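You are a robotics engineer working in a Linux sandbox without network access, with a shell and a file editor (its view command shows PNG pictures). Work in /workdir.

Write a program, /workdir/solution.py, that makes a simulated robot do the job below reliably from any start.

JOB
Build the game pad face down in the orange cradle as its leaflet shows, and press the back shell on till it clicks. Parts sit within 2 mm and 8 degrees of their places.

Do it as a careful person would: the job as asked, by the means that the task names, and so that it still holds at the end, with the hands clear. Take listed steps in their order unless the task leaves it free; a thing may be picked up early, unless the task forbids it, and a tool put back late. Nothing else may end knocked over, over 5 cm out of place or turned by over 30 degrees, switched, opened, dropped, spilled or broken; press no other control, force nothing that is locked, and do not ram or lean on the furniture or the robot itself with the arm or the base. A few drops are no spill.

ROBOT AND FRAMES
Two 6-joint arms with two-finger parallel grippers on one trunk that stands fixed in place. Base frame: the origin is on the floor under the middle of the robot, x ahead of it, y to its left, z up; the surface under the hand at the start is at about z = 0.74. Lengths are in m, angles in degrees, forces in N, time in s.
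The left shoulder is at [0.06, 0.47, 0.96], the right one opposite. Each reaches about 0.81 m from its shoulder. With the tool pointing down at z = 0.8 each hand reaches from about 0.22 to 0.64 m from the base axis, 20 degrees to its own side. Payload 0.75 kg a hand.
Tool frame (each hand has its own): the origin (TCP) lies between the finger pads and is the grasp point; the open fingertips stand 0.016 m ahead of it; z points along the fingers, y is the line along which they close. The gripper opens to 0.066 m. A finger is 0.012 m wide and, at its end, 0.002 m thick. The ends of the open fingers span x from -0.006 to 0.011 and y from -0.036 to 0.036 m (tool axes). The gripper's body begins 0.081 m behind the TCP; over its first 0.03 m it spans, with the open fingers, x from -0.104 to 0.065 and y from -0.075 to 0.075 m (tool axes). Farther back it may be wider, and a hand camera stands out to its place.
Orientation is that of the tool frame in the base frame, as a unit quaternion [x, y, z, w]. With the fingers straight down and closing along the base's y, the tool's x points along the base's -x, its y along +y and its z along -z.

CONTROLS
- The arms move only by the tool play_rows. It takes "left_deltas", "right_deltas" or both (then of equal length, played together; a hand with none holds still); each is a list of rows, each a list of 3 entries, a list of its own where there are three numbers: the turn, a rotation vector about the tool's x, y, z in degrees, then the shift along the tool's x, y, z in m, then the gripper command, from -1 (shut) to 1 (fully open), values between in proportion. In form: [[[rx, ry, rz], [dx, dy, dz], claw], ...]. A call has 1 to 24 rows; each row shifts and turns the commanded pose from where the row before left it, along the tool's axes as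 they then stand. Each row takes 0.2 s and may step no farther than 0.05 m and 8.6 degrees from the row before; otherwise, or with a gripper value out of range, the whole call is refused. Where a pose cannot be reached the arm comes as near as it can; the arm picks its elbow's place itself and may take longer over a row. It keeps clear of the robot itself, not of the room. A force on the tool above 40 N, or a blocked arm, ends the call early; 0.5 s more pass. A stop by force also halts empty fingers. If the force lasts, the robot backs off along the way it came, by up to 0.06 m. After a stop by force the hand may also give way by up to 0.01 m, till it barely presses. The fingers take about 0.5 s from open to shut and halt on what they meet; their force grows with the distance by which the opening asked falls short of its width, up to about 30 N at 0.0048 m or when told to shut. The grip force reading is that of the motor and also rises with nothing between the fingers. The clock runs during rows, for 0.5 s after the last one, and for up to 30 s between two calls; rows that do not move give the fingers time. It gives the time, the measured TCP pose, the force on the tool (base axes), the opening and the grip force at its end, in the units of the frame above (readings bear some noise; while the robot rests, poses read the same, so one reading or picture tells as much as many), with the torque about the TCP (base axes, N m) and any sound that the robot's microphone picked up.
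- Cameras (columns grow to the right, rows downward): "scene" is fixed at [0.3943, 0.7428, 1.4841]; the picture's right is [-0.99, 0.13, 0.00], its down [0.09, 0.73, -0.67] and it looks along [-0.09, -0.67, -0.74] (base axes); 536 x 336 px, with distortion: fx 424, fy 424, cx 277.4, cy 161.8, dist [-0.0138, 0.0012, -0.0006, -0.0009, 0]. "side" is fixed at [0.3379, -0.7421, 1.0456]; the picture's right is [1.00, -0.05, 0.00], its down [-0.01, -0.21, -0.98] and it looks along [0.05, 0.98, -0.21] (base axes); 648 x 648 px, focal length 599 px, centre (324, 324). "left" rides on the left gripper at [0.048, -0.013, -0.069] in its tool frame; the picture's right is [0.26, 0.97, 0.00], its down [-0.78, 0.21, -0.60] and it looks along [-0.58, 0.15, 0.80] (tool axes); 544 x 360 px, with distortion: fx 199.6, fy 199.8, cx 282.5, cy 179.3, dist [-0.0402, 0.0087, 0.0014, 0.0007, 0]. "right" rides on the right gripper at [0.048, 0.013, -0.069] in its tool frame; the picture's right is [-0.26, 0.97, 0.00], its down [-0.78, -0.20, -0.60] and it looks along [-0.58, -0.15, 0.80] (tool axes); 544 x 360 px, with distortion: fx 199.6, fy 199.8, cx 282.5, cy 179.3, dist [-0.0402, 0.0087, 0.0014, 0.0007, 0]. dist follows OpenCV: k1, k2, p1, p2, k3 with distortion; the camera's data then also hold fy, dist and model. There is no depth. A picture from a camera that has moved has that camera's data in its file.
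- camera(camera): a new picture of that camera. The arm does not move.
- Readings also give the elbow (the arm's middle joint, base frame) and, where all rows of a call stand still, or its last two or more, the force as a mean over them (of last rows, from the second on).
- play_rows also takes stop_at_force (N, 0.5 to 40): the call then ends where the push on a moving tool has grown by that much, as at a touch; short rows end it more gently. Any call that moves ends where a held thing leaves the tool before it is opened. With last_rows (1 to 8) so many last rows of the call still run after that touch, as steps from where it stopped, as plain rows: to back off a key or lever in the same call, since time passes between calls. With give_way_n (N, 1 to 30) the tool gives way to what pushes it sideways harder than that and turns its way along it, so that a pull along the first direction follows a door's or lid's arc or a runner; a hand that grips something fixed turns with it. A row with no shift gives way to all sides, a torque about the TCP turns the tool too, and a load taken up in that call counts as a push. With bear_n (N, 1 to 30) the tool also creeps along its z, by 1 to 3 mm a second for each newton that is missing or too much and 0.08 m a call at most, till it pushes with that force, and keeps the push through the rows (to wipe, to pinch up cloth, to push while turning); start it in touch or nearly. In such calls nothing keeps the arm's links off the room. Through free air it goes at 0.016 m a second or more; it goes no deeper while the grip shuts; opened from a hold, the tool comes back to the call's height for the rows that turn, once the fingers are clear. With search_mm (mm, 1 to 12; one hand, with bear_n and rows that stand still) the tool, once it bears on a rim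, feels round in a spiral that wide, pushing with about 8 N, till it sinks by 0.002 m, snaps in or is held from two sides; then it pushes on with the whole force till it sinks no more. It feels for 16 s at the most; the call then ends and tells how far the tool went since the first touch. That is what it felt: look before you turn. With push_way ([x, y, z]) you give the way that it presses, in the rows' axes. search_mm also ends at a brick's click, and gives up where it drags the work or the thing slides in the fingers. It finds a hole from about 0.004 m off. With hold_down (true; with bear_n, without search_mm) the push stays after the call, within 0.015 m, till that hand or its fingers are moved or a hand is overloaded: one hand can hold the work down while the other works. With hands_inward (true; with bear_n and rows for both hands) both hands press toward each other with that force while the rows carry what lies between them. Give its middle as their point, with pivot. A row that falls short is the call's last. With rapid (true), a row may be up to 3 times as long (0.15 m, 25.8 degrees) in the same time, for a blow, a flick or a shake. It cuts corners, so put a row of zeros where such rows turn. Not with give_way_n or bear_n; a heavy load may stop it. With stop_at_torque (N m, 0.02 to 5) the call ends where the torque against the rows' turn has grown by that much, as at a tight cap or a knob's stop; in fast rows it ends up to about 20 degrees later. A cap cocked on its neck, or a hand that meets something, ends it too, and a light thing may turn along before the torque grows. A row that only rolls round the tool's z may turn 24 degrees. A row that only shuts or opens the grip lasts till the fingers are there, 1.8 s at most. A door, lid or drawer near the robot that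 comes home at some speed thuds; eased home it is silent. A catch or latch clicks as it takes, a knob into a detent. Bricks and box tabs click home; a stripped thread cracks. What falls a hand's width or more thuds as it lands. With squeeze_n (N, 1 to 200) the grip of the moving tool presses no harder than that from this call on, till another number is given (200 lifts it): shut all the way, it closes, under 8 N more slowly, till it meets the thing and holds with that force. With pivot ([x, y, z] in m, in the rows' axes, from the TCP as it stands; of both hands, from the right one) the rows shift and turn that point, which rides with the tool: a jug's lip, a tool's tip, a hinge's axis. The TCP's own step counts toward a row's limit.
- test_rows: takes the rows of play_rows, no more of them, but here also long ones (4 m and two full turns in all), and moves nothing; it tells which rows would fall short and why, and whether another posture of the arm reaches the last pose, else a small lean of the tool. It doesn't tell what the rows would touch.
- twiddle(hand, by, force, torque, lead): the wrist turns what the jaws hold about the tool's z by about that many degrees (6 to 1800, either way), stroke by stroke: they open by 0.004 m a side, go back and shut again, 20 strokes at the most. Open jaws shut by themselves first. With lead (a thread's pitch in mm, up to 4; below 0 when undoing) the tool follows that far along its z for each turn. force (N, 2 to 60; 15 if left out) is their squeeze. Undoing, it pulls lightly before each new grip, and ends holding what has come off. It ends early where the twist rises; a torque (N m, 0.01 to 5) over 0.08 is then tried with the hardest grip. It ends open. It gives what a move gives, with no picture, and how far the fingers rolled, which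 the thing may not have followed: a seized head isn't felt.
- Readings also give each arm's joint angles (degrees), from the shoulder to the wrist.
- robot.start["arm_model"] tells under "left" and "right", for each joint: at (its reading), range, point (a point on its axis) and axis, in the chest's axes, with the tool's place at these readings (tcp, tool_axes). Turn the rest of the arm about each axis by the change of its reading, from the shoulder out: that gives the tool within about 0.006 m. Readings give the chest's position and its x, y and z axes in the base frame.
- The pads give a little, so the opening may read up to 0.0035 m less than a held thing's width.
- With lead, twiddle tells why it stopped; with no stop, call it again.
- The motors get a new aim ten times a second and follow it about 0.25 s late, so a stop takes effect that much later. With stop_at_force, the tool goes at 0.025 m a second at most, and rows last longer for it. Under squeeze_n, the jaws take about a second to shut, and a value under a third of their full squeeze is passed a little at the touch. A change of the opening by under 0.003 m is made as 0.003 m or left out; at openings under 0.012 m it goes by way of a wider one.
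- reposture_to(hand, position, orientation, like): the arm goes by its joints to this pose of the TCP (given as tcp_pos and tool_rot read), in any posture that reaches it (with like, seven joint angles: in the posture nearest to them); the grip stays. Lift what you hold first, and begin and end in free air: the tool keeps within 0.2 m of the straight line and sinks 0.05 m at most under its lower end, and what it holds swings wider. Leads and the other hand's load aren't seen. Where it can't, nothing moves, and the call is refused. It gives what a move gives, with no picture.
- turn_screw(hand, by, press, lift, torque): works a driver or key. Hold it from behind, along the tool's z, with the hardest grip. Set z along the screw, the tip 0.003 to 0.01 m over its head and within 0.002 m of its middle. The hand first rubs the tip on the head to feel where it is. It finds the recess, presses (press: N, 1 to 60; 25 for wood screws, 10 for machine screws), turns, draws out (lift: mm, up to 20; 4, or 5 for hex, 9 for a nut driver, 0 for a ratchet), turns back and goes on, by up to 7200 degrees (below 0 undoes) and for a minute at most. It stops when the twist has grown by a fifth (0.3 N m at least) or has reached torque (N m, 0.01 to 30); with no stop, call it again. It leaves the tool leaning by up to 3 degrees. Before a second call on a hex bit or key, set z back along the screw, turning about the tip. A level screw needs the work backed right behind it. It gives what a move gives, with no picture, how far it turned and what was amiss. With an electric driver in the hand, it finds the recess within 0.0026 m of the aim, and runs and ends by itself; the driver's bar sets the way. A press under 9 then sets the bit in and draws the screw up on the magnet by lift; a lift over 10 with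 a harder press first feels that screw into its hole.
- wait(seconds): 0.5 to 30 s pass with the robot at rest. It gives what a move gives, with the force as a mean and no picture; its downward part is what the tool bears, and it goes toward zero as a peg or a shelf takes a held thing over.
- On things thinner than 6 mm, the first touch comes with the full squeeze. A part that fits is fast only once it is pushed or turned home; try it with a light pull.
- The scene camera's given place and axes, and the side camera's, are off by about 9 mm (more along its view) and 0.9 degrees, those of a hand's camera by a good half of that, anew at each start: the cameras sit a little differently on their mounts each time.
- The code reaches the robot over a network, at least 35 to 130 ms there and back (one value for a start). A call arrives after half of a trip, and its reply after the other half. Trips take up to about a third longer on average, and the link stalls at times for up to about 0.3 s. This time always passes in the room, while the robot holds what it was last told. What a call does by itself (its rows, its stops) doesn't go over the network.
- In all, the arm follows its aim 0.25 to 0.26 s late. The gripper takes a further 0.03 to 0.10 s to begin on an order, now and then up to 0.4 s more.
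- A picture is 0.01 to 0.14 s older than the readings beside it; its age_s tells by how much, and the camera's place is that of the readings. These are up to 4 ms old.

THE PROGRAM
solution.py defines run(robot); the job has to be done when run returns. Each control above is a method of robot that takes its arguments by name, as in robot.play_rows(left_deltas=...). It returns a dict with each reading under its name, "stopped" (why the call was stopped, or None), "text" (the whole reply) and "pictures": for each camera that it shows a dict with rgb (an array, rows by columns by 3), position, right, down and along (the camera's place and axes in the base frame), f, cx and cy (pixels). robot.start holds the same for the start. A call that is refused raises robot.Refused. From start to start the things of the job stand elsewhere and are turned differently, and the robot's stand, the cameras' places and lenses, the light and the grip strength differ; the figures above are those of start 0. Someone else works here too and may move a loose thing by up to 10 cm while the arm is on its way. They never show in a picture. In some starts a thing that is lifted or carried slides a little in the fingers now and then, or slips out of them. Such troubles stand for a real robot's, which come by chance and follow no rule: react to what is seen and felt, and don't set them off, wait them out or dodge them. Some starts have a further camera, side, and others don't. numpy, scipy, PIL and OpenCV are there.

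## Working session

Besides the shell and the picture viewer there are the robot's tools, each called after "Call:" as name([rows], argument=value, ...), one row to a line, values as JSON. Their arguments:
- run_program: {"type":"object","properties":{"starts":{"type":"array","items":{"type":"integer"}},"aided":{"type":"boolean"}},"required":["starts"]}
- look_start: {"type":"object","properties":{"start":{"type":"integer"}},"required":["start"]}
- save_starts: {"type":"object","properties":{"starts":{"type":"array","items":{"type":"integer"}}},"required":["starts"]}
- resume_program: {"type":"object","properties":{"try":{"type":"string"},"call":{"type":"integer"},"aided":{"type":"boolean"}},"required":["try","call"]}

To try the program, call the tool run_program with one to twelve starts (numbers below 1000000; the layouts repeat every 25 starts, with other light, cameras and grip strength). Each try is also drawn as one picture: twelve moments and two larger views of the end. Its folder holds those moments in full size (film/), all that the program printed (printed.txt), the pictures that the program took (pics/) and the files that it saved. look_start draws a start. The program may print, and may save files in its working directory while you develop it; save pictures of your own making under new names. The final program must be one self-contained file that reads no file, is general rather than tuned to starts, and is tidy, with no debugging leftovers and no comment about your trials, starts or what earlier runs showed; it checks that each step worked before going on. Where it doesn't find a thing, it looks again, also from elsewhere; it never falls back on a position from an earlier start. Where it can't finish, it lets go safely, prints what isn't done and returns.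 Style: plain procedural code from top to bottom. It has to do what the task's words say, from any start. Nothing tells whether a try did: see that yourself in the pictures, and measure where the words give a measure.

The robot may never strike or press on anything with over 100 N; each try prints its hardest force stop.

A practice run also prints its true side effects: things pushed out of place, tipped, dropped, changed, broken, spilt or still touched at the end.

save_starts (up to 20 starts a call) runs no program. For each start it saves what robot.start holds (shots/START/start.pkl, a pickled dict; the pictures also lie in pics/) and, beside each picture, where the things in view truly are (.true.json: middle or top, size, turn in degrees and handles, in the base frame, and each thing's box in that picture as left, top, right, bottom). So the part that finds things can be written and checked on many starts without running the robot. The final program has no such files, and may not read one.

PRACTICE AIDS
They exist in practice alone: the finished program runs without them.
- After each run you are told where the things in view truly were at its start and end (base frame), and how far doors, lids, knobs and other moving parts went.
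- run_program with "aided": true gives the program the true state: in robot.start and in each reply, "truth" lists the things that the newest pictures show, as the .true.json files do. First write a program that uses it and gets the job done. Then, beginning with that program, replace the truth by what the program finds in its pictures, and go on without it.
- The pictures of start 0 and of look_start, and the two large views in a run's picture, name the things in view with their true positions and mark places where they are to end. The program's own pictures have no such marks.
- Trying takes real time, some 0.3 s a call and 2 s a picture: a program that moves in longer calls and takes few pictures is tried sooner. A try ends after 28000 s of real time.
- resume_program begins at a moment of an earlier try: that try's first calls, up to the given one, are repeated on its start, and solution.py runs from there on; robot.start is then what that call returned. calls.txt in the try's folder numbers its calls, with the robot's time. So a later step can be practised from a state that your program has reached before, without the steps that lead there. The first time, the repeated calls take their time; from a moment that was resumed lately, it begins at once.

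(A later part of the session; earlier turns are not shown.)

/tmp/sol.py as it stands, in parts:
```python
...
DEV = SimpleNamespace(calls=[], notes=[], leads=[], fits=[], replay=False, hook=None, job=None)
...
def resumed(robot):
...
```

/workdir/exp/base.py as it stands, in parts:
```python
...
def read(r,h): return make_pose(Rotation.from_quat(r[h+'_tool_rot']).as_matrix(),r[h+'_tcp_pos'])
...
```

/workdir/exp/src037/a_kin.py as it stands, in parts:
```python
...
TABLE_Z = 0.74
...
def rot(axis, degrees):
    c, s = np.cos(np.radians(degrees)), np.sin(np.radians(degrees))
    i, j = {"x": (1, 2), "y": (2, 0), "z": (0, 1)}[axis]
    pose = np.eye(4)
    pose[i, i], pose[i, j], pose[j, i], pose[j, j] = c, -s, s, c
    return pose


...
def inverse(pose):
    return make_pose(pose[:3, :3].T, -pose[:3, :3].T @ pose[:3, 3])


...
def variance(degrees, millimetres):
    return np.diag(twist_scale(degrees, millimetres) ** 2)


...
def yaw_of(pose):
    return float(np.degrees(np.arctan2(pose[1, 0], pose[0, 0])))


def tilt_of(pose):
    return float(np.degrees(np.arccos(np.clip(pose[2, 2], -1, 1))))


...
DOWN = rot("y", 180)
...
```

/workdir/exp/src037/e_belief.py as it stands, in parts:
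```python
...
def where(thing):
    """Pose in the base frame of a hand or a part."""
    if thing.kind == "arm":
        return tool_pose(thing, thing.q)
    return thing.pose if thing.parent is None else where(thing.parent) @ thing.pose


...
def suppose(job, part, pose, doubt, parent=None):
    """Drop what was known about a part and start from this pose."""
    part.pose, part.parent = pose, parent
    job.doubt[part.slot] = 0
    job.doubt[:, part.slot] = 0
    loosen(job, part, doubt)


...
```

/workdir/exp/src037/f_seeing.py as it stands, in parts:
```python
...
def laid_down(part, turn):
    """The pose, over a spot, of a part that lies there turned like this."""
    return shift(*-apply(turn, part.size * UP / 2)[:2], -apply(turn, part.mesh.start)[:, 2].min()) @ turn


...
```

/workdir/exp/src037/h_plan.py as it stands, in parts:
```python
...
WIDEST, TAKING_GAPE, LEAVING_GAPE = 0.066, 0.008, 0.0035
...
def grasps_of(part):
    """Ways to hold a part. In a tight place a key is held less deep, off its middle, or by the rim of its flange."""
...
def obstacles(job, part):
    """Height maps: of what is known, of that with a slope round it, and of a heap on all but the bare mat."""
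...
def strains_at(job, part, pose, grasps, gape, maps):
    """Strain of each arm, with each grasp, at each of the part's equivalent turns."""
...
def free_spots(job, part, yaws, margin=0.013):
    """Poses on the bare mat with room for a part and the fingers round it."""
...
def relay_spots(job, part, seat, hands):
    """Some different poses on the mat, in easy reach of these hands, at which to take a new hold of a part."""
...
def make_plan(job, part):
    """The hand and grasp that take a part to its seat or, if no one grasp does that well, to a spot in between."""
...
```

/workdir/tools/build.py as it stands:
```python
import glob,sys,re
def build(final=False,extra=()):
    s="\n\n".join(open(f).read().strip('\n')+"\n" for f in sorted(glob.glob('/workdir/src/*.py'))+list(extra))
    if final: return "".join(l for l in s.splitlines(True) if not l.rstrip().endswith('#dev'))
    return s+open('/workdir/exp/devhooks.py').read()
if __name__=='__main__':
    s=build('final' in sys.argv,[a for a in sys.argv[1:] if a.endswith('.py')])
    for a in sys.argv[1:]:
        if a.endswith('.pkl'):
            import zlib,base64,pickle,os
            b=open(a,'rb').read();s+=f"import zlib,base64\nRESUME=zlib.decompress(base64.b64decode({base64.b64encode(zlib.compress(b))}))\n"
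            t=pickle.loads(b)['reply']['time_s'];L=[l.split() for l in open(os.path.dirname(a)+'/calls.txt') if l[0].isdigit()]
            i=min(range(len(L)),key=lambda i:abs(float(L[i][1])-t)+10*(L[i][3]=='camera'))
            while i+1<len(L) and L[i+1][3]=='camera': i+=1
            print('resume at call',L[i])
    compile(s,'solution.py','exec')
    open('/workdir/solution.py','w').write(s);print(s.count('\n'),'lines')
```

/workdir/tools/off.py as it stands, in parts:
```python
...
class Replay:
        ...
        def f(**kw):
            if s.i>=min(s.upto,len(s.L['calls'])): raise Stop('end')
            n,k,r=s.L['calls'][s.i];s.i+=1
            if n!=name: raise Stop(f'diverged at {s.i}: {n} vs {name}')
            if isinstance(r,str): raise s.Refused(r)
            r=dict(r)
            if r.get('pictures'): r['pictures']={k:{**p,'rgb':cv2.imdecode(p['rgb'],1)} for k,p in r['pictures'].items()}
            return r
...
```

Call:
run_program(starts=[406,407,408,409,410,411,412,413,414,415], aided=true)

```text
start 406: the program ran to its end; ended at 349 s after 243 calls; force stops 0; side effects: none; picture: runs/037_start406/film.png
truly, at the start (base frame, m): front shell middle [0.535, 0.232, 0.752], turned 21.0 degrees; direction key middle [0.468, 0.078, 0.747], turned -91.0 degrees; pad button middle [0.383, -0.275, 0.747], turned 61.0 degrees; pad button middle [0.54, -0.142, 0.747], turned 48.0 degrees; pad button middle [0.578, -0.097, 0.747], turned 46.0 degrees; pad button middle [0.225, -0.093, 0.747], turned 88.0 degrees; menu key middle [0.224, 0.028, 0.747], turned -74.0 degrees; menu key middle [0.537, -0.003, 0.747], turned -136.0 degrees; direction contact pad middle [0.369, 0.004, 0.742], turned -74.0 degrees; button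 contact pad middle [0.297, 0.027, 0.748], turned -95.0 degrees; menu contact pad middle [0.254, -0.037, 0.747], turned -100.0 degrees; pad circuit board middle [0.274, -0.167, 0.753], turned -89.0 degrees; back shell middle [0.362, -0.127, 0.748], turned -76.0 degrees; clock oscillator middle [0.415, -0.375, 0.751], turned -90.0 degrees; program chip middle [0.47, -0.375, 0.749], turned -90.0 degrees; relay middle [0.415, -0.44, 0.758], turned -90.0 degrees
truly, at the end (base frame, m): front shell middle [0.463, -0.065, 0.763], turned -90.0 degrees; direction key middle [0.46, 0.133, 0.747], turned -66.0 degrees; pad button middle [0.383, -0.275, 0.747], turned 61.0 degrees; pad button middle [0.54, -0.142, 0.747], turned 48.0 degrees; pad button middle [0.578, -0.097, 0.747], turned 46.0 degrees; pad button middle [0.225, -0.093, 0.747], turned 88.0 degrees; menu key middle [0.224, 0.028, 0.747], turned -74.0 degrees; menu key middle [0.537, -0.003, 0.747], turned -136.0 degrees; direction contact pad middle [0.369, 0.004, 0.742], turned -74.0 degrees; button contact pad middle [0.297, 0.027, 0.748], turned -95.0 degrees; menu contact pad middle [0.503, -0.227, 0.742], turned -150.0 degrees; pad circuit board middle [0.274, -0.167, 0.753], turned -89.0 degrees; back shell middle [0.362, -0.127, 0.748], turned -76.0 degrees; relay middle [0.415, -0.44, 0.758], turned -90.0 degrees; clock oscillator middle [0.415, -0.375, 0.751], turned -90.0 degrees; memory module middle [0.36, -0.535, 0.757], turned -90.0 degrees
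gave up menu contact pad
The game pad is not finished. Not fitted: menu contact pad, direction contact pad, button contact pad, circuit board, back shell

start 407: the program ran to its end; ended at 406 s after 286 calls; force stops 0; side effects: none; picture: runs/037_start407/film.png
truly, at the start (base frame, m): front shell middle [0.351, 0.159, 0.752], turned 19.0 degrees; direction key middle [0.486, -0.361, 0.747], turned -176.0 degrees; pad button middle [0.209, -0.279, 0.747], turned 162.0 degrees; pad button middle [0.566, -0.163, 0.747], turned -123.0 degrees; pad button middle [0.311, -0.388, 0.747], turned -110.0 degrees; pad button middle [0.583, -0.205, 0.747], turned 19.0 degrees; menu key middle [0.463, 0.038, 0.747], turned 32.0 degrees; menu key middle [0.56, -0.11, 0.747], turned -171.0 degrees; direction contact pad middle [0.357, -0.013, 0.742], turned -128.0 degrees; button contact pad middle [0.359, -0.115, 0.742], turned -96.0 degrees; menu contact pad middle [0.261, -0.094, 0.748], turned -93.0 degrees; pad circuit board middle [0.258, -0.282, 0.753], turned -91.0 degrees; back shell middle [0.346, -0.256, 0.748], turned 94.0 degrees; pink cloth middle [0.466, 0.283, 0.759], its own corners [[0.438, 0.245, 0.741], [0.393, 0.315, 0.76], [0.396, 0.258, 0.757], [0.597, 0.22, 0.757]], 23% lying open; clock oscillator middle [0.415, -0.475, 0.751], turned -90.0 degrees; program chip middle [0.47, -0.475, 0.749], turned -90.0 degrees
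truly, at the end (base frame, m): front shell middle [0.463, -0.165, 0.763], turned -90.0 degrees; direction key middle [0.486, -0.361, 0.747], turned -176.0 degrees; pad button middle [0.209, -0.279, 0.747], turned 162.0 degrees; pad button middle [0.566, -0.163, 0.747], turned -123.0 degrees; pad button middle [0.311, -0.388, 0.747], turned -110.0 degrees; pad button middle [0.583, -0.205, 0.747], turned 19.0 degrees; menu key middle [0.463, 0.038, 0.747], turned 32.0 degrees; menu key middle [0.56, -0.11, 0.747], turned -171.0 degrees; direction contact pad middle [0.463, -0.21, 0.765], turned 90.0 degrees; button contact pad middle [0.463, -0.12, 0.765], turned 90.0 degrees; menu contact pad middle [0.458, -0.165, 0.764], turned -90.0 degrees; pad circuit board middle [0.463, -0.165, 0.772], turned -90.0 degrees; back shell middle [0.463, -0.165, 0.774], turned 90.0 degrees; contact cleaner can middle [0.283, 0.515, 0.792], turned -90.0 degrees; grease pot middle [0.283, 0.577, 0.765], turned -90.0 degrees; clock oscillator middle [0.415, -0.475, 0.751], turned -90.0 degrees
The game pad is built and its back shell has clicked home.

start 408: the program ran to its end; ended at 442 s after 294 calls; force stops 0; side effects: none; picture: runs/037_start408/film.png
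truly, at the start (base frame, m): front shell middle [0.357, 0.136, 0.752], turned -90.0 degrees; direction key middle [0.225, 0.027, 0.747], turned -83.0 degrees; pad button middle [0.411, -0.103, 0.747], turned -120.0 degrees; pad button middle [0.49, 0.28, 0.747], turned -167.0 degrees; pad button middle [0.433, -0.179, 0.747], turned 5.0 degrees; pad button middle [0.545, -0.111, 0.747], turned -160.0 degrees; menu key middle [0.469, -0.096, 0.747], turned 31.0 degrees; menu key middle [0.504, 0.165, 0.747], turned -179.0 degrees; direction contact pad middle [0.311, 0.295, 0.742], turned -118.0 degrees; button contact pad middle [0.263, 0.14, 0.749], turned -94.0 degrees; menu contact pad middle [0.278, 0.07, 0.749], turned -96.0 degrees; pad circuit board middle [0.281, -0.08, 0.753], turned -91.0 degrees; back shell middle [0.353, -0.065, 0.748], turned -90.0 degrees; clock oscillator middle [0.415, -0.275, 0.751], turned -90.0 degrees; program chip middle [0.47, -0.275, 0.749], turned -90.0 degrees; relay middle [0.415, -0.34, 0.758], turned -90.0 degrees
truly, at the end (base frame, m): front shell middle [0.463, 0.035, 0.763], turned -90.0 degrees; direction key middle [0.225, 0.027, 0.747], turned -83.0 degrees; pad button middle [0.411, -0.103, 0.747], turned -120.0 degrees; pad button middle [0.49, 0.28, 0.747], turned -167.0 degrees; pad button middle [0.433, -0.179, 0.747], turned 5.0 degrees; pad button middle [0.545, -0.111, 0.747], turned -160.0 degrees; menu key middle [0.469, -0.096, 0.747], turned 31.0 degrees; menu key middle [0.504, 0.165, 0.747], turned -179.0 degrees; direction contact pad middle [0.463, -0.01, 0.765], turned 90.0 degrees; button contact pad middle [0.463, 0.08, 0.765], turned -89.0 degrees; menu contact pad middle [0.458, 0.035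, 0.764], turned -90.0 degrees; pad circuit board middle [0.463, 0.035, 0.772], turned -90.0 degrees; back shell middle [0.463, 0.035, 0.774], turned -90.0 degrees; memory module middle [0.36, -0.435, 0.757], turned -90.0 degrees; memory module middle [0.415, -0.435, 0.757], turned -90.0 degrees; relay middle [0.415, -0.34, 0.758], turned -90.0 degrees
The game pad is built and its back shell has clicked home.

start 409: the program ran to its end; ended at 497 s after 326 calls; force stops 0; side effects: none; picture: runs/037_start409/film.png
truly, at the start (base frame, m): front shell middle [0.431, 0.213, 0.752], turned -134.0 degrees; direction key middle [0.569, 0.162, 0.747], turned 116.0 degrees; pad button middle [0.342, -0.074, 0.747], turned 4.0 degrees; pad button middle [0.577, 0.045, 0.747], turned 65.0 degrees; pad button middle [0.561, -0.104, 0.747], turned -88.0 degrees; pad button middle [0.542, -0.265, 0.747], turned -11.0 degrees; menu key middle [0.602, 0.229, 0.747], turned 141.0 degrees; menu key middle [0.495, -0.207, 0.747], turned -45.0 degrees; direction contact pad middle [0.365, 0.057, 0.742], turned -116.0 degrees; button contact pad middle [0.293, 0.099, 0.748], turned -89.0 degrees; menu contact pad middle [0.26, -0.011, 0.742], turned -82.0 degrees; pad circuit board middle [0.246, -0.161, 0.75], turned -90.0 degrees; back shell middle [0.35, -0.2, 0.748], turned -96.0 degrees; clock oscillator middle [0.415, -0.375, 0.751], turned -90.0 degrees; program chip middle [0.47, -0.375, 0.749], turned -90.0 degrees; pink cloth middle [0.466, 0.383, 0.759], its own corners [[0.438, 0.344, 0.741], [0.393, 0.415, 0.76], [0.396, 0.357, 0.757], [0.597, 0.319, 0.757]], 23% lying open
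truly, at the end (base frame, m): front shell middle [0.463, -0.065, 0.763], turned -90.0 degrees; direction key middle [0.569, 0.162, 0.747], turned 116.0 degrees; pad button middle [0.342, -0.074, 0.747], turned 4.0 degrees; pad button middle [0.577, 0.045, 0.747], turned 65.0 degrees; pad button middle [0.561, -0.104, 0.747], turned -88.0 degrees; pad button middle [0.542, -0.265, 0.747], turned -11.0 degrees; menu key middle [0.602, 0.229, 0.747], turned 141.0 degrees; menu key middle [0.495, -0.207, 0.747], turned -45.0 degrees; direction contact pad middle [0.463, -0.11, 0.765], turned 90.0 degrees; button contact pad middle [0.463, -0.02, 0.765], turned -90.0 degrees; menu contact pad middle [0.457, -0.065, 0.764], turned -90.0 degrees; pad circuit board middle [0.463, -0.065, 0.772], turned -90.0 degrees; back shell middle [0.463, -0.065, 0.774], turned 90.0 degrees; relay middle [0.415, -0.44, 0.758], turned -90.0 degrees; memory module middle [0.36, -0.535, 0.757], turned -90.0 degrees; clock oscillator middle [0.415, -0.375, 0.751], turned -90.0 degrees
The game pad is built and its back shell has clicked home.

start 410: the program ran to its end; ended at 396 s after 290 calls; force stops 0; side effects: none; picture: runs/037_start410/film.png
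truly, at the start (base frame, m): front shell middle [0.365, 0.12, 0.752], turned -84.0 degrees; direction key middle [0.503, 0.241, 0.747], turned 47.0 degrees; pad button middle [0.547, -0.167, 0.747], turned 11.0 degrees; pad button middle [0.473, 0.186, 0.747], turned 175.0 degrees; pad button middle [0.538, -0.095, 0.747], turned -76.0 degrees; pad button middle [0.499, -0.12, 0.747], turned -124.0 degrees; menu key middle [0.56, 0.156, 0.747], turned -169.0 degrees; menu key middle [0.403, 0.353, 0.747], turned 153.0 degrees; direction contact pad middle [0.336, 0.258, 0.742], turned -112.0 degrees; button contact pad middle [0.286, 0.165, 0.742], turned -85.0 degrees; menu contact pad middle [0.255, 0.057, 0.747], turned -93.0 degrees; pad circuit board middle [0.248, -0.063, 0.751], turned -88.0 degrees; back shell middle [0.358, -0.09, 0.748], turned 84.0 degrees; clock oscillator middle [0.415, -0.275, 0.751], turned -90.0 degrees; program chip middle [0.47, -0.275, 0.749], turned -90.0 degrees; relay middle [0.415, -0.34, 0.758], turned -90.0 degrees
truly, at the end (base frame, m): front shell middle [0.463, 0.035, 0.763], turned -90.0 degrees; direction key middle [0.503, 0.241, 0.747], turned 47.0 degrees; pad button middle [0.547, -0.167, 0.747], turned 11.0 degrees; pad button middle [0.473, 0.186, 0.747], turned 175.0 degrees; pad button middle [0.538, -0.095, 0.747], turned -76.0 degrees; pad button middle [0.499, -0.12, 0.747], turned -124.0 degrees; menu key middle [0.56, 0.156, 0.747], turned -169.0 degrees; menu key middle [0.403, 0.353, 0.747], turned 153.0 degrees; direction contact pad middle [0.348, 0.057, 0.742], turned -150.0 degrees; button contact pad middle [0.286, 0.165, 0.742], turned -85.0 degrees; menu contact pad middle [0.458, 0.035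, 0.764], turned -90.0 degrees; pad circuit board middle [0.248, -0.063, 0.751], turned -88.0 degrees; back shell middle [0.358, -0.09, 0.748], turned 84.0 degrees; memory module middle [0.36, -0.435, 0.757], turned -90.0 degrees; memory module middle [0.415, -0.435, 0.757], turned -90.0 degrees; relay middle [0.415, -0.34, 0.758], turned -90.0 degrees
gave up direction contact pad
The game pad is not finished. Not fitted: direction contact pad, button contact pad, circuit board, back shell

start 411: the program ran to its end; ended at 502 s after 341 calls; force stops 0; side effects: none; picture: runs/037_start411/film.png
truly, at the start (base frame, m): front shell middle [0.394, 0.083, 0.752], turned -102.0 degrees; direction key middle [0.563, -0.011, 0.747], turned -137.0 degrees; pad button middle [0.583, -0.187, 0.747], turned -128.0 degrees; pad button middle [0.486, -0.212, 0.747], turned 83.0 degrees; pad button middle [0.539, -0.083, 0.747], turned -97.0 degrees; pad button middle [0.615, -0.277, 0.747], turned -32.0 degrees; menu key middle [0.525, -0.18, 0.747], turned -94.0 degrees; menu key middle [0.491, 0.07, 0.747], turned -114.0 degrees; direction contact pad middle [0.287, 0.16, 0.742], turned -76.0 degrees; button contact pad middle [0.249, 0.026, 0.748], turned -80.0 degrees; menu contact pad middle [0.266, -0.049, 0.75], turned -86.0 degrees; pad circuit board middle [0.268, -0.2, 0.753], turned -100.0 degrees; back shell middle [0.367, -0.147, 0.748], turned -82.0 degrees; clock oscillator middle [0.415, -0.375, 0.751], turned -90.0 degrees; program chip middle [0.47, -0.375, 0.749], turned -90.0 degrees; relay middle [0.415, -0.44, 0.758], turned -90.0 degrees
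truly, at the end (base frame, m): front shell middle [0.463, -0.065, 0.763], turned -90.0 degrees; direction key middle [0.563, -0.011, 0.747], turned -137.0 degrees; pad button middle [0.583, -0.187, 0.747], turned -128.0 degrees; pad button middle [0.486, -0.212, 0.747], turned 83.0 degrees; pad button middle [0.539, -0.083, 0.747], turned -97.0 degrees; pad button middle [0.615, -0.277, 0.747], turned -32.0 degrees; menu key middle [0.525, -0.18, 0.747], turned -94.0 degrees; menu key middle [0.491, 0.07, 0.747], turned -114.0 degrees; direction contact pad middle [0.462, -0.111, 0.765], turned -90.0 degrees; button contact pad middle [0.463, -0.021, 0.765], turned -90.0 degrees; menu contact pad middle [0.457, -0.065, 0.764], turned -90.0 degrees; pad circuit board middle [0.463, -0.065, 0.772], turned -90.0 degrees; back shell middle [0.463, -0.065, 0.774], turned 90.0 degrees; relay middle [0.415, -0.44, 0.758], turned -90.0 degrees; memory module middle [0.36, -0.535, 0.757], turned -90.0 degrees; clock oscillator middle [0.415, -0.375, 0.751], turned -90.0 degrees
The game pad is built and its back shell has clicked home.

start 412: the program ran to its end; ended at 417 s after 283 calls; force stops 0; side effects: none; picture: runs/037_start412/film.png
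truly, at the start (base frame, m): front shell middle [0.461, 0.302, 0.752], turned 92.0 degrees; direction key middle [0.541, -0.029, 0.747], turned -41.0 degrees; pad button middle [0.506, -0.112, 0.747], turned 167.0 degrees; pad button middle [0.354, 0.097, 0.747], turned 46.0 degrees; pad button middle [0.377, 0.048, 0.747], turned 2.0 degrees; pad button middle [0.274, -0.178, 0.747], turned 129.0 degrees; menu key middle [0.533, 0.126, 0.747], turned -149.0 degrees; menu key middle [0.441, -0.159, 0.747], turned -54.0 degrees; direction contact pad middle [0.383, 0.254, 0.742], turned -92.0 degrees; button contact pad middle [0.365, 0.176, 0.742], turned -54.0 degrees; menu contact pad middle [0.232, 0.035, 0.742], turned -91.0 degrees; pad circuit board middle [0.298, -0.056, 0.751], turned -92.0 degrees; back shell middle [0.37, -0.068, 0.748], turned -88.0 degrees; pink cloth middle [0.466, 0.483, 0.759], its own corners [[0.438, 0.444, 0.741], [0.393, 0.515, 0.76], [0.396, 0.457, 0.757], [0.597, 0.419, 0.757]], 23% lying open; clock oscillator middle [0.415, -0.275, 0.751], turned -90.0 degrees; program chip middle [0.47, -0.275, 0.749], turned -90.0 degrees
truly, at the end (base frame, m): front shell middle [0.463, 0.035, 0.763], turned -90.0 degrees; direction key middle [0.541, -0.029, 0.747], turned -41.0 degrees; pad button middle [0.506, -0.112, 0.747], turned 167.0 degrees; pad button middle [0.354, 0.097, 0.747], turned 46.0 degrees; pad button middle [0.377, 0.048, 0.747], turned 2.0 degrees; pad button middle [0.274, -0.178, 0.747], turned 129.0 degrees; menu key middle [0.533, 0.126, 0.747], turned -149.0 degrees; menu key middle [0.441, -0.159, 0.747], turned -54.0 degrees; direction contact pad middle [0.463, -0.01, 0.765], turned -90.0 degrees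; button contact pad middle [0.463, 0.08, 0.765], turned -90.0 degrees; menu contact pad middle [0.457, 0.035, 0.764], turned -90.0 degrees; pad circuit board middle [0.463, 0.035, 0.772], turned -90.0 degrees; back shell middle [0.463, 0.035, 0.774], turned -90.0 degrees; memory module middle [0.36, -0.435, 0.757], turned -90.0 degrees; memory module middle [0.415, -0.435, 0.757], turned -90.0 degrees; relay middle [0.415, -0.34, 0.758], turned -90.0 degrees
The game pad is built and its back shell has clicked home.

start 413: the program ran to its end; ended at 485 s after 340 calls; force stops 0; side effects: none; picture: runs/037_start413/film.png
truly, at the start (base frame, m): front shell middle [0.355, 0.13, 0.752], turned -79.0 degrees; direction key middle [0.358, 0.373, 0.747], turned -156.0 degrees; pad button middle [0.551, -0.134, 0.747], turned 45.0 degrees; pad button middle [0.54, 0.06, 0.747], turned -138.0 degrees; pad button middle [0.485, 0.223, 0.747], turned -123.0 degrees; pad button middle [0.483, -0.112, 0.747], turned 178.0 degrees; menu key middle [0.426, 0.156, 0.747], turned 35.0 degrees; menu key middle [0.48, 0.278, 0.747], turned 13.0 degrees; direction contact pad middle [0.358, 0.314, 0.742], turned -87.0 degrees; button contact pad middle [0.249, 0.161, 0.742], turned -90.0 degrees; menu contact pad middle [0.272, 0.038, 0.748], turned -80.0 degrees; pad circuit board middle [0.267, -0.093, 0.753], turned -85.0 degrees; back shell middle [0.374, -0.083, 0.748], turned -85.0 degrees; clock oscillator middle [0.415, -0.275, 0.751], turned -90.0 degrees; pink cloth middle [0.466, 0.483, 0.759], its own corners [[0.438, 0.444, 0.741], [0.393, 0.515, 0.76], [0.396, 0.457, 0.757], [0.597, 0.419, 0.757]], 23% lying open; program chip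 middle [0.47, -0.275, 0.749], turned -90.0 degrees
truly, at the end (base frame, m): front shell middle [0.463, 0.035, 0.763], turned -90.0 degrees; direction key middle [0.358, 0.373, 0.747], turned -156.0 degrees; pad button middle [0.551, -0.134, 0.747], turned 45.0 degrees; pad button middle [0.542, -0.001, 0.748], turned -140.0 degrees; pad button middle [0.485, 0.223, 0.747], turned -123.0 degrees; pad button middle [0.483, -0.112, 0.747], turned 178.0 degrees; menu key middle [0.431, 0.157, 0.747], turned 9.0 degrees; menu key middle [0.48, 0.278, 0.747], turned 13.0 degrees; direction contact pad middle [0.463, -0.009, 0.765], turned -90.0 degrees; button contact pad middle [0.463, 0.081, 0.765], turned -90.0 degrees; menu contact pad middle [0.457, 0.035, 0.764], turned -90.0 degrees; pad circuit board middle [0.462, 0.036, 0.772], turned -90.0 degrees; back shell middle [0.463, 0.035, 0.774], turned -90.0 degrees; memory module middle [0.36, -0.435, 0.757], turned -90.0 degrees; memory module middle [0.415, -0.435, 0.757], turned -90.0 degrees; relay middle [0.415, -0.34, 0.758], turned -90.0 degrees
The game pad is built and its back shell has clicked home.

start 414: the program ran to its end; ended at 456 s after 309 calls; force stops 0; side effects: none; picture: runs/037_start414/film.png
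truly, at the start (base frame, m): front shell middle [0.353, 0.037, 0.752], turned -94.0 degrees; direction key middle [0.367, 0.205, 0.747], turned -52.0 degrees; pad button middle [0.465, -0.236, 0.747], turned -170.0 degrees; pad button middle [0.551, 0.041, 0.747], turned 2.0 degrees; pad button middle [0.531, -0.226, 0.747], turned 50.0 degrees; pad button middle [0.515, -0.266, 0.747], turned -106.0 degrees; menu key middle [0.54, 0.243, 0.747], turned -14.0 degrees; menu key middle [0.223, -0.057, 0.747], turned -116.0 degrees; direction contact pad middle [0.26, 0.121, 0.748], turned -90.0 degrees; button contact pad middle [0.272, 0.045, 0.748], turned -87.0 degrees; menu contact pad middle [0.254, -0.011, 0.742], turned -88.0 degrees; pad circuit board middle [0.273, -0.18, 0.753], turned -90.0 degrees; back shell middle [0.352, -0.189, 0.748], turned -96.0 degrees; pink cloth middle [0.466, 0.383, 0.759], its own corners [[0.438, 0.344, 0.741], [0.393, 0.415, 0.76], [0.396, 0.357, 0.757], [0.597, 0.319, 0.757]], 23% lying open; clock oscillator middle [0.415, -0.375, 0.751], turned -90.0 degrees
truly, at the end (base frame, m): front shell middle [0.463, -0.065, 0.763], turned -90.0 degrees; direction key middle [0.367, 0.205, 0.747], turned -52.0 degrees; pad button middle [0.465, -0.236, 0.747], turned -170.0 degrees; pad button middle [0.551, 0.041, 0.747], turned 2.0 degrees; pad button middle [0.531, -0.226, 0.747], turned 50.0 degrees; pad button middle [0.515, -0.266, 0.747], turned -106.0 degrees; menu key middle [0.54, 0.243, 0.747], turned -14.0 degrees; menu key middle [0.223, -0.057, 0.747], turned -116.0 degrees; direction contact pad middle [0.463, -0.111, 0.765], turned 90.0 degrees; button contact pad middle [0.463, -0.02, 0.765], turned 90.0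 degrees; menu contact pad middle [0.457, -0.066, 0.764], turned -89.0 degrees; pad circuit board middle [0.462, -0.066, 0.772], turned -90.0 degrees; back shell middle [0.463, -0.065, 0.774], turned -90.0 degrees; relay middle [0.415, -0.44, 0.758], turned -90.0 degrees; memory module middle [0.36, -0.535, 0.757], turned -90.0 degrees; clock oscillator middle [0.415, -0.375, 0.751], turned -90.0 degrees
The game pad is built and its back shell has clicked home.

start 415: the program ran to its end; ended at 534 s after 338 calls; force stops 0; side effects: none; picture: runs/037_start415/film.png
truly, at the start (base frame, m): front shell middle [0.391, 0.276, 0.752], turned 160.0 degrees; direction key middle [0.638, 0.055, 0.747], turned 26.0 degrees; pad button middle [0.662, -0.095, 0.747], turned -105.0 degrees; pad button middle [0.625, -0.123, 0.747], turned -149.0 degrees; pad button middle [0.657, -0.18, 0.747], turned 29.0 degrees; pad button middle [0.436, -0.212, 0.747], turned -136.0 degrees; menu key middle [0.491, 0.149, 0.747], turned -105.0 degrees; menu key middle [0.468, 0.187, 0.747], turned -153.0 degrees; direction contact pad middle [0.425, 0.133, 0.742], turned -67.0 degrees; button contact pad middle [0.411, 0.059, 0.742], turned -69.0 degrees; menu contact pad middle [0.321, 0.01, 0.75], turned -126.0 degrees; pad circuit board middle [0.313, -0.117, 0.753], turned -86.0 degrees; back shell middle [0.405, -0.069, 0.748], turned -94.0 degrees; pink cloth middle [0.516, 0.433, 0.759], its own corners [[0.488, 0.394, 0.741], [0.443, 0.465, 0.76], [0.446, 0.407, 0.757], [0.647, 0.369, 0.757]], 23% lying open; clock oscillator middle [0.465, -0.325, 0.751], turned -90.0 degrees
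truly, at the end (base frame, m): front shell middle [0.513, -0.015, 0.763], turned -90.0 degrees; direction key middle [0.638, 0.055, 0.747], turned 26.0 degrees; pad button middle [0.662, -0.095, 0.747], turned -105.0 degrees; pad button middle [0.625, -0.123, 0.747], turned -149.0 degrees; pad button middle [0.657, -0.18, 0.747], turned 29.0 degrees; pad button middle [0.436, -0.212, 0.747], turned -136.0 degrees; menu key middle [0.491, 0.149, 0.747], turned -105.0 degrees; menu key middle [0.468, 0.187, 0.747], turned -153.0 degrees; direction contact pad middle [0.513, -0.06, 0.765], turned 89.0 degrees; button contact pad middle [0.513, 0.03, 0.765], turned -90.0 degrees; menu contact pad middle [0.508, -0.015, 0.764], turned -90.0 degrees; pad circuit board middle [0.513, -0.015, 0.772], turned -90.0 degrees; back shell middle [0.513, -0.015, 0.774], turned -90.0 degrees; memory module middle [0.41, -0.485, 0.757], turned -90.0 degrees; relay middle [0.465, -0.39, 0.758], turned -90.0 degrees; memory module middle [0.465, -0.485, 0.757], turned -90.0 degrees
The game pad is built and its back shell has clicked home.
```

```bash
cd /workdir && python tools/dropsum.py 037 | cut -c1-230; for s in 406 410; do echo; grep -n "FORCED" runs/037_start$s/notes.txt | tail -1; awk '/FORCED/{n=NR} {a[NR]=$0} END{for(i=n;i<=NR;i++)print a[i]}' runs/037_start$s/notes.txt | grep "recognise" | sort -t's' -k1,1 | awk '{k=$1; s=substr($6,2); if(s>m[k]){m[k]=s; l[k]=$0}} END{for(k in l) if(m[k]>0.5) print l[k]}' | sort | head -8 | cut -c1-130; done
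```

```text
start406 27 front shell  TRUE [423, 94, 762] y-154 t7 pw58.0g8t8/1 c g shellOK
start406 89 menu contact pad  TRUE [447, -180, 744] y-136 t174 pw26.0g8t174/27 c D pw36.0g8t173/27 c D pw36.0g8t173/27 c D pw36.0g8t173/27 c D pw36.0g8t173/27 c D pw36.0g8t173/27 c D pw36.0g8t173/27 c D pw36.0g8t173/27 c D GAVE UP
start407 25 front shell  TRUE [312, 105, 752] y-86 t0 pw58.0g8t1/0 c g shellOK
start407 98 direction contact pad  TRUE [450, -181, 770] y-95 t1 no pw38.0g8t1/0 c g OK
start407 153 button contact pad  TRUE [395, -117, 742] y-92 t0 no pw38.0g8t0/0 c g OK
start407 248 back shell  TRUE [381, -212, 748] y93 t0 pw58.0g8t0/0 c g OK
start408 56 menu contact pad  TRUE [344, 56, 742] y-89 t0 pw36.0g8t1/0 c g OK
start408 107 direction contact pad  TRUE [324, 280, 742] y-132 t0 pw38.0g8t0/2 c g OK
start408 157 button contact pad  TRUE [350, 114, 742] y170 t0 pw38.0g8t1/0 c g OK OK
start408 230 back shell  TRUE [396, 7, 751] y-93 t5 pw58.0g8t5/19 F247 pw58.0g8t5/31 c g OK
start409 58 menu contact pad  TRUE [329, -29, 742] y-85 t0 pw36.0g8t0/0 c g OK
start409 108 direction contact pad  TRUE [353, 40, 742] y-123 t0 pw46.0g8t171/13 M pw38.0g8t158/13 M pw38.0g8t0/4 c g OK
start409 181 button contact pad  TRUE [389, -1, 742] y-81 t180 no pw38.0g8t180/9 c D pw38.0g8t0/1 c g OK
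start409 249 circuit board  TRUE [327, -25, 745] y-120 t0 pw13.8g8t0/0 c g OK
start409 289 back shell  TRUE [363, -170, 757] y-128 t10 pw58.0g8t8/0 c g OK
start410 25 front shell  TRUE [395, 67, 762] y-88 t7 pw58.0g8t7/0 c g shellOK
start410 74 menu contact pad  TRUE [291, 58, 747] y-81 t23 pw36.0g8t23/0 c g OK
start410 120 direction contact pad  TRUE [405, 132, 743] y-59 t174 pw46.0g8t173/28 c D pw46.0g8t180/28 c D pw46.0g8t180/28 c D pw46.0g8t180/28 c STOP st208 TRUE [349, 57, 742] y-150 t180 pw38.0g8t180/28 c D pw38.0g8t180/28 c D pw3
start411 26 front shell  TRUE [403, -21, 768] y-89 t14 pw58.0g8t15/0 c g shellOK
start411 71 menu contact pad  TRUE [420, -57, 755] y-59 t56 no pw36.0g8t56/7 F93 pw36.0g8t57/6 c D pw36.0g8t1/0 c g OK
start411 167 direction contact pad  TRUE [327, 132, 742] y-103 t0 pw46.0g8t0/4 c D pw38.0g8t0/0 c g OK
start411 231 button contact pad  TRUE [356, -4, 742] y3 t0 pw38.0g8t1/1 c g OK
start411 278 circuit board  TRUE [313, -148, 745] y-81 t0 pw27.8g8t0/0 c g OK
start412 55 menu contact pad  TRUE [318, 46, 742] y-50 t0 pw36.0g8t0/0 c g OK
start412 103 direction contact pad  TRUE [429, 117, 759] y125 t44 pw38.0g8t44/4 c g OK
start412 153 button contact pad  TRUE [422, 139, 748] y-180 t15 pw38.0g8t15/0 c g OK OK
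start412 202 circuit board  TRUE [314, -42, 745] y-93 t0 pw27.8g8t0/0 c g OK
start412 245 back shell  TRUE [369, -65, 748] y-89 t0 pw58.0g8t0/0 c g OK
start413 26 front shell  TRUE [397, 61, 768] y-89 t16 pw58.0g8t16/0 c g shellOK
start413 73 menu contact pad  TRUE [285, 38, 748] y-86 t19 pw26.0g8t19/0 c g OK
start413 123 direction contact pad  TRUE [426, 142, 755] y156 t27 pw38.0g8t27/2 c g OK
start413 174 button contact pad  TRUE [306, 135, 747] y-90 t11 pw38.0g8t11/0 c g OK
start413 241 circuit board  TRUE [366, -7, 762] y-89 t0 pw27.8g8t0/0 c g OK
start413 304 back shell  TRUE [402, -3, 760] y-83 t26 pw58.0g8t26/0 c g OK
start414 26 front shell  TRUE [351, 31, 752] y-94 t0 pw58.0g8t0/0 c g shellOK
start414 80 menu contact pad  TRUE [406, -52, 742] y-85 t0 pw36.0g8t0/0 c g OK
start414 129 direction contact pad  TRUE [278, 66, 751] y175 t1 pw38.0g8t1/0 c g OK
start414 177 button contact pad  TRUE [398, 17, 745] y154 t6 pw38.0g8t5/1 c g OK
start414 223 circuit board  TRUE [397, -93, 756] y-79 t22 pw27.8g8t21/0 c g OK
start414 267 back shell  TRUE [409, -84, 762] y96 t30 pw58.0g8t29/0 c g no OK
start415 25 front shell  TRUE [451, 27, 769] y-107 t0 pw58.0g8t0/1 c g shellOK
start415 71 menu contact pad  TRUE [471, 0, 756] y-42 t42 no pw26.0g8t43/2 c g OK
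start415 199 button contact pad  TRUE [487, 38, 770] y-86 t0 no pw38.0g8t0/1 c g OK
start415 249 circuit board  TRUE [331, -96, 753] y-88 t0 pw27.8g8t0/3 c g OK
start415 299 back shell  TRUE [414, -63, 748] y-90 t0 pw58.0g8t1/2 c g OK

275:[89] FORCED DROP menu contact pad [ 488.9  -218.74  750.27]
[116]   recognise menu contact pad s1.00 q0.83 n203 t0.00 d0.14 [ 0.25 -0.   -0.01  0.03 -0.07  0.08]
[134]   recognise menu contact pad s1.00 q0.86 n209 t0.00 d0.14 [ 0.16 -0.    0.02  0.01 -0.05  0.06]
[152]   recognise menu contact pad s1.00 q0.83 n209 t0.00 d0.14 [ 0.19  0.07  0.05  0.02 -0.06  0.06]
[170]   recognise menu contact pad s1.00 q0.84 n201 t0.00 d0.14 [ 0.31  0.08  0.03  0.05 -0.14  0.17]
[188]   recognise menu contact pad s1.00 q0.83 n205 t0.00 d0.14 [ 0.27  0.   -0.03  0.02 -0.09  0.1 ]
[206]   recognise menu contact pad s1.00 q0.84 n201 t0.00 d0.14 [ 0.19  0.03 -0.02  0.   -0.04  0.02]
[224]   recognise menu contact pad s1.00 q0.83 n205 t0.00 d0.14 [ 0.14  0.02  0.01 -0.   -0.03  0.03]
[96]   recognise menu contact pad s1.00 q0.88 n147 t0.00 d0.19 [-0.04  0.12  0.03  0.16 -0.01 -0.33]

290:[120] FORCED DROP direction contact pad [442.01  59.21 792.58]
[129]   recognise direction contact pad s1.00 q0.95 n243 t0.01 d0.17 [ 0.13  0.24 -0.02  0.02 -0.02  0.14]
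[131]   recognise direction contact pad s1.00 q0.95 n373 t0.01 d0.14 [ 0.02  0.02  0.01  0.   -0.01  0.02]
[151]   recognise direction contact pad s1.00 q0.95 n246 t0.01 d0.14 [ 0.06  0.03 -0.01  0.04 -0.    0.04]
[171]   recognise direction contact pad s1.00 q0.94 n218 t0.01 d0.16 [ 0.06  0.01 -0.05  0.04 -0.    0.04]
[192]   recognise direction contact pad s1.00 q0.94 n222 t0.01 d0.16 [ 0.02  0.02 -0.01  0.04 -0.    0.05]
[215]   recognise direction contact pad s1.00 q0.95 n163 t0.01 d0.20 [ 0.04 -0.03  0.01 -0.02 -0.06  0.07]
[217]   recognise direction contact pad s1.00 q0.92 n240 t0.01 d0.14 [ 0.03 -0.05 -0.01 -0.   -0.01  0.03]
[235]   recognise direction contact pad s1.00 q0.95 n236 t0.01 d0.14 [ 0.    0.07 -0.   -0.03 -0.02 -0.02]
```

```bash
cd /workdir && export OMP_NUM_THREADS=1 OPENBLAS_NUM_THREADS=1 && cat > /tmp/flip2.py <<'E'
exec(open('/workdir/tools/off.py').read())
def load(d,i,call):
    global RESUME
    RESUME=open(f'/workdir/runs/{d}/ck_{i}.pkl','rb').read();job=resumed(None);p=job.parts[i];p.upset=p.touched=True;job.stumps[:]=False;job.failed=[]
    L=pickle.load(open(f'/workdir/runs/{d}/log.pkl','rb'));f=max([f for f in L['fits'] if f['call']==call and f['name']==p.name],key=lambda f:f['fit']['quality'])
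    suppose(job,p,inverse(f['world'])@f['fit']['pose'],variance(1,1));return job,p
ims=[]
for a in (('037_start406',9,116),('037_start410',10,151)):
    job,p=load(*a);grasps,maps=grasps_of(p),obstacles(job,p);seat=where(job.shell)@p.seat
    first=strains_at(job,p,where(p),grasps,TAKING_GAPE,maps).min(axis=2);leans=np.array([tilt_of(DOWN@g.pose) for g in grasps])
    print(a,where(p)[:3,3],[(l,first[:,np.abs(leans-l)<1].min(axis=1).round(1)) for l in (124,138,152)])
    make_plan(job,p);print(DEV.notes[-1])
    print(len(free_spots(job,p,range(0,360,60),.032)),len(free_spots(job,p,range(0,360,60),.022)))
    for s in relay_spots(job,p,seat,['right' if first[1].min()<first[0].min() else 'left']):
        c=np.min([strains_at(job,p,s@laid_down(p,rot(ax,t)),grasps,TAKING_GAPE,maps).min(axis=2) for ax in 'xy' for t in (73,-73)],axis=0)
        print(s[:2,3],round(yaw_of(s)),[(c[:,np.abs(leans-l)<1]).min().round(1) for l in (124,138)],(c+first).min().round(1))
    ims.append(cv2.applyColorMap(np.uint8(np.clip((np.maximum(maps[2],maps[1])[100:700,200:1000]-TABLE_Z)*6000,0,255)),cv2.COLORMAP_JET)[::-1,::-1])
cv2.imwrite('/workdir/v/a.png',cv2.resize(np.hstack(ims),None,fx=.7,fy=.7))
E
python /tmp/flip2.py 2>&1 | sed 's/np.float64//g' | cut -c1-200
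```

```text
('037_start406', 9, 116) [ 0.5  -0.24  0.74] [(124, array([inf, 5.4])), (138, array([inf, 3.1])), (152, array([inf, 0.6]))]
[0] plan menu contact pad right w36.0 g8 c0.8 lean 138 tilt 173 cost 15.59 spot (array([ 0.47, -0.23]), 73) q [13. 54. 72. 36. 70. 56.]
2156 2662
[ 0.5  -0.24] -91 [(4.9), (6.2)] inf
[ 0.5  -0.24] -31 [(1.9), (45.4)] inf
[ 0.5  -0.24] 29 [(1.6), (7.3)] 11.7
[ 0.5  -0.24] 89 [(4.9), (6.2)] inf
[ 0.5  -0.24] 149 [(1.9), (45.4)] inf
[ 0.5  -0.24] -151 [(1.6), (6.5)] inf
[ 0.54 -0.26] -31 [(2.0), (3.3)] inf
[ 0.54 -0.26] 29 [(1.7), (40.8)] 39.5
[ 0.54 -0.26] 149 [(2.0), (3.3)] inf
[ 0.54 -0.26] -151 [(1.7), (48.0)] 52.3
[ 0.47 -0.23] -31 [(1.9), (45.3)] inf
[ 0.47 -0.23] 29 [(1.6), (6.6)] 10.9
[ 0.47 -0.23] 149 [(1.9), (45.3)] inf
[ 0.47 -0.23] -151 [(2.0), (5.8)] inf
[ 0.54 -0.25] -91 [(4.8), (6.1)] inf
[ 0.54 -0.25] 89 [(4.8), (6.1)] inf
[ 0.47 -0.24] -91 [(3.4), (6.3)] inf
[ 0.47 -0.24] 89 [(3.4), (6.3)] inf
('037_start410', 10, 151) [0.35 0.05 0.74] [(124, array([32.5,  inf])), (138, array([1.6, 1.7])), (152, array([0.8, 0.9]))]
[0] plan direction contact pad left w46.0 g8 c0.0 lean 180 tilt 179 cost 28.31 spot (array([0.35, 0.05]), 180) q [-55.  47.  76.  -1.  57. -84.]
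152 590
[0.35 0.06] -90 [(2.5), (inf)] inf
[0.35 0.06] -30 [(1.8), (3.1)] inf
[0.35 0.06] 30 [(1.6), (25.7)] 27.4
[0.35 0.06] 90 [(2.5), (inf)] inf
[0.35 0.06] 150 [(1.8), (3.1)] inf
[0.35 0.06] -150 [(1.6), (25.7)] 27.4
[0.36 0.1 ] -90 [(2.0), (inf)] inf
[0.36 0.1 ] -30 [(1.8), (3.0)] inf
[0.36 0.1 ] 30 [(1.6), (3.3)] 23.6
[0.36 0.1 ] 90 [(2.0), (inf)] inf
[0.36 0.1 ] 150 [(1.8), (3.0)] inf
[0.36 0.1 ] -150 [(1.6), (3.3)] 23.6
[0.56 0.29] -90 [(2.4), (6.0)] 26.3
[0.56 0.29] -30 [(1.6), (3.0)] inf
[0.56 0.29] 30 [(1.9), (3.4)] 23.7
[0.56 0.29] 90 [(2.4), (6.0)] 26.3
[0.56 0.29] 150 [(1.6), (3.0)] inf
[0.56 0.29] -150 [(1.9), (3.4)] 23.7
```

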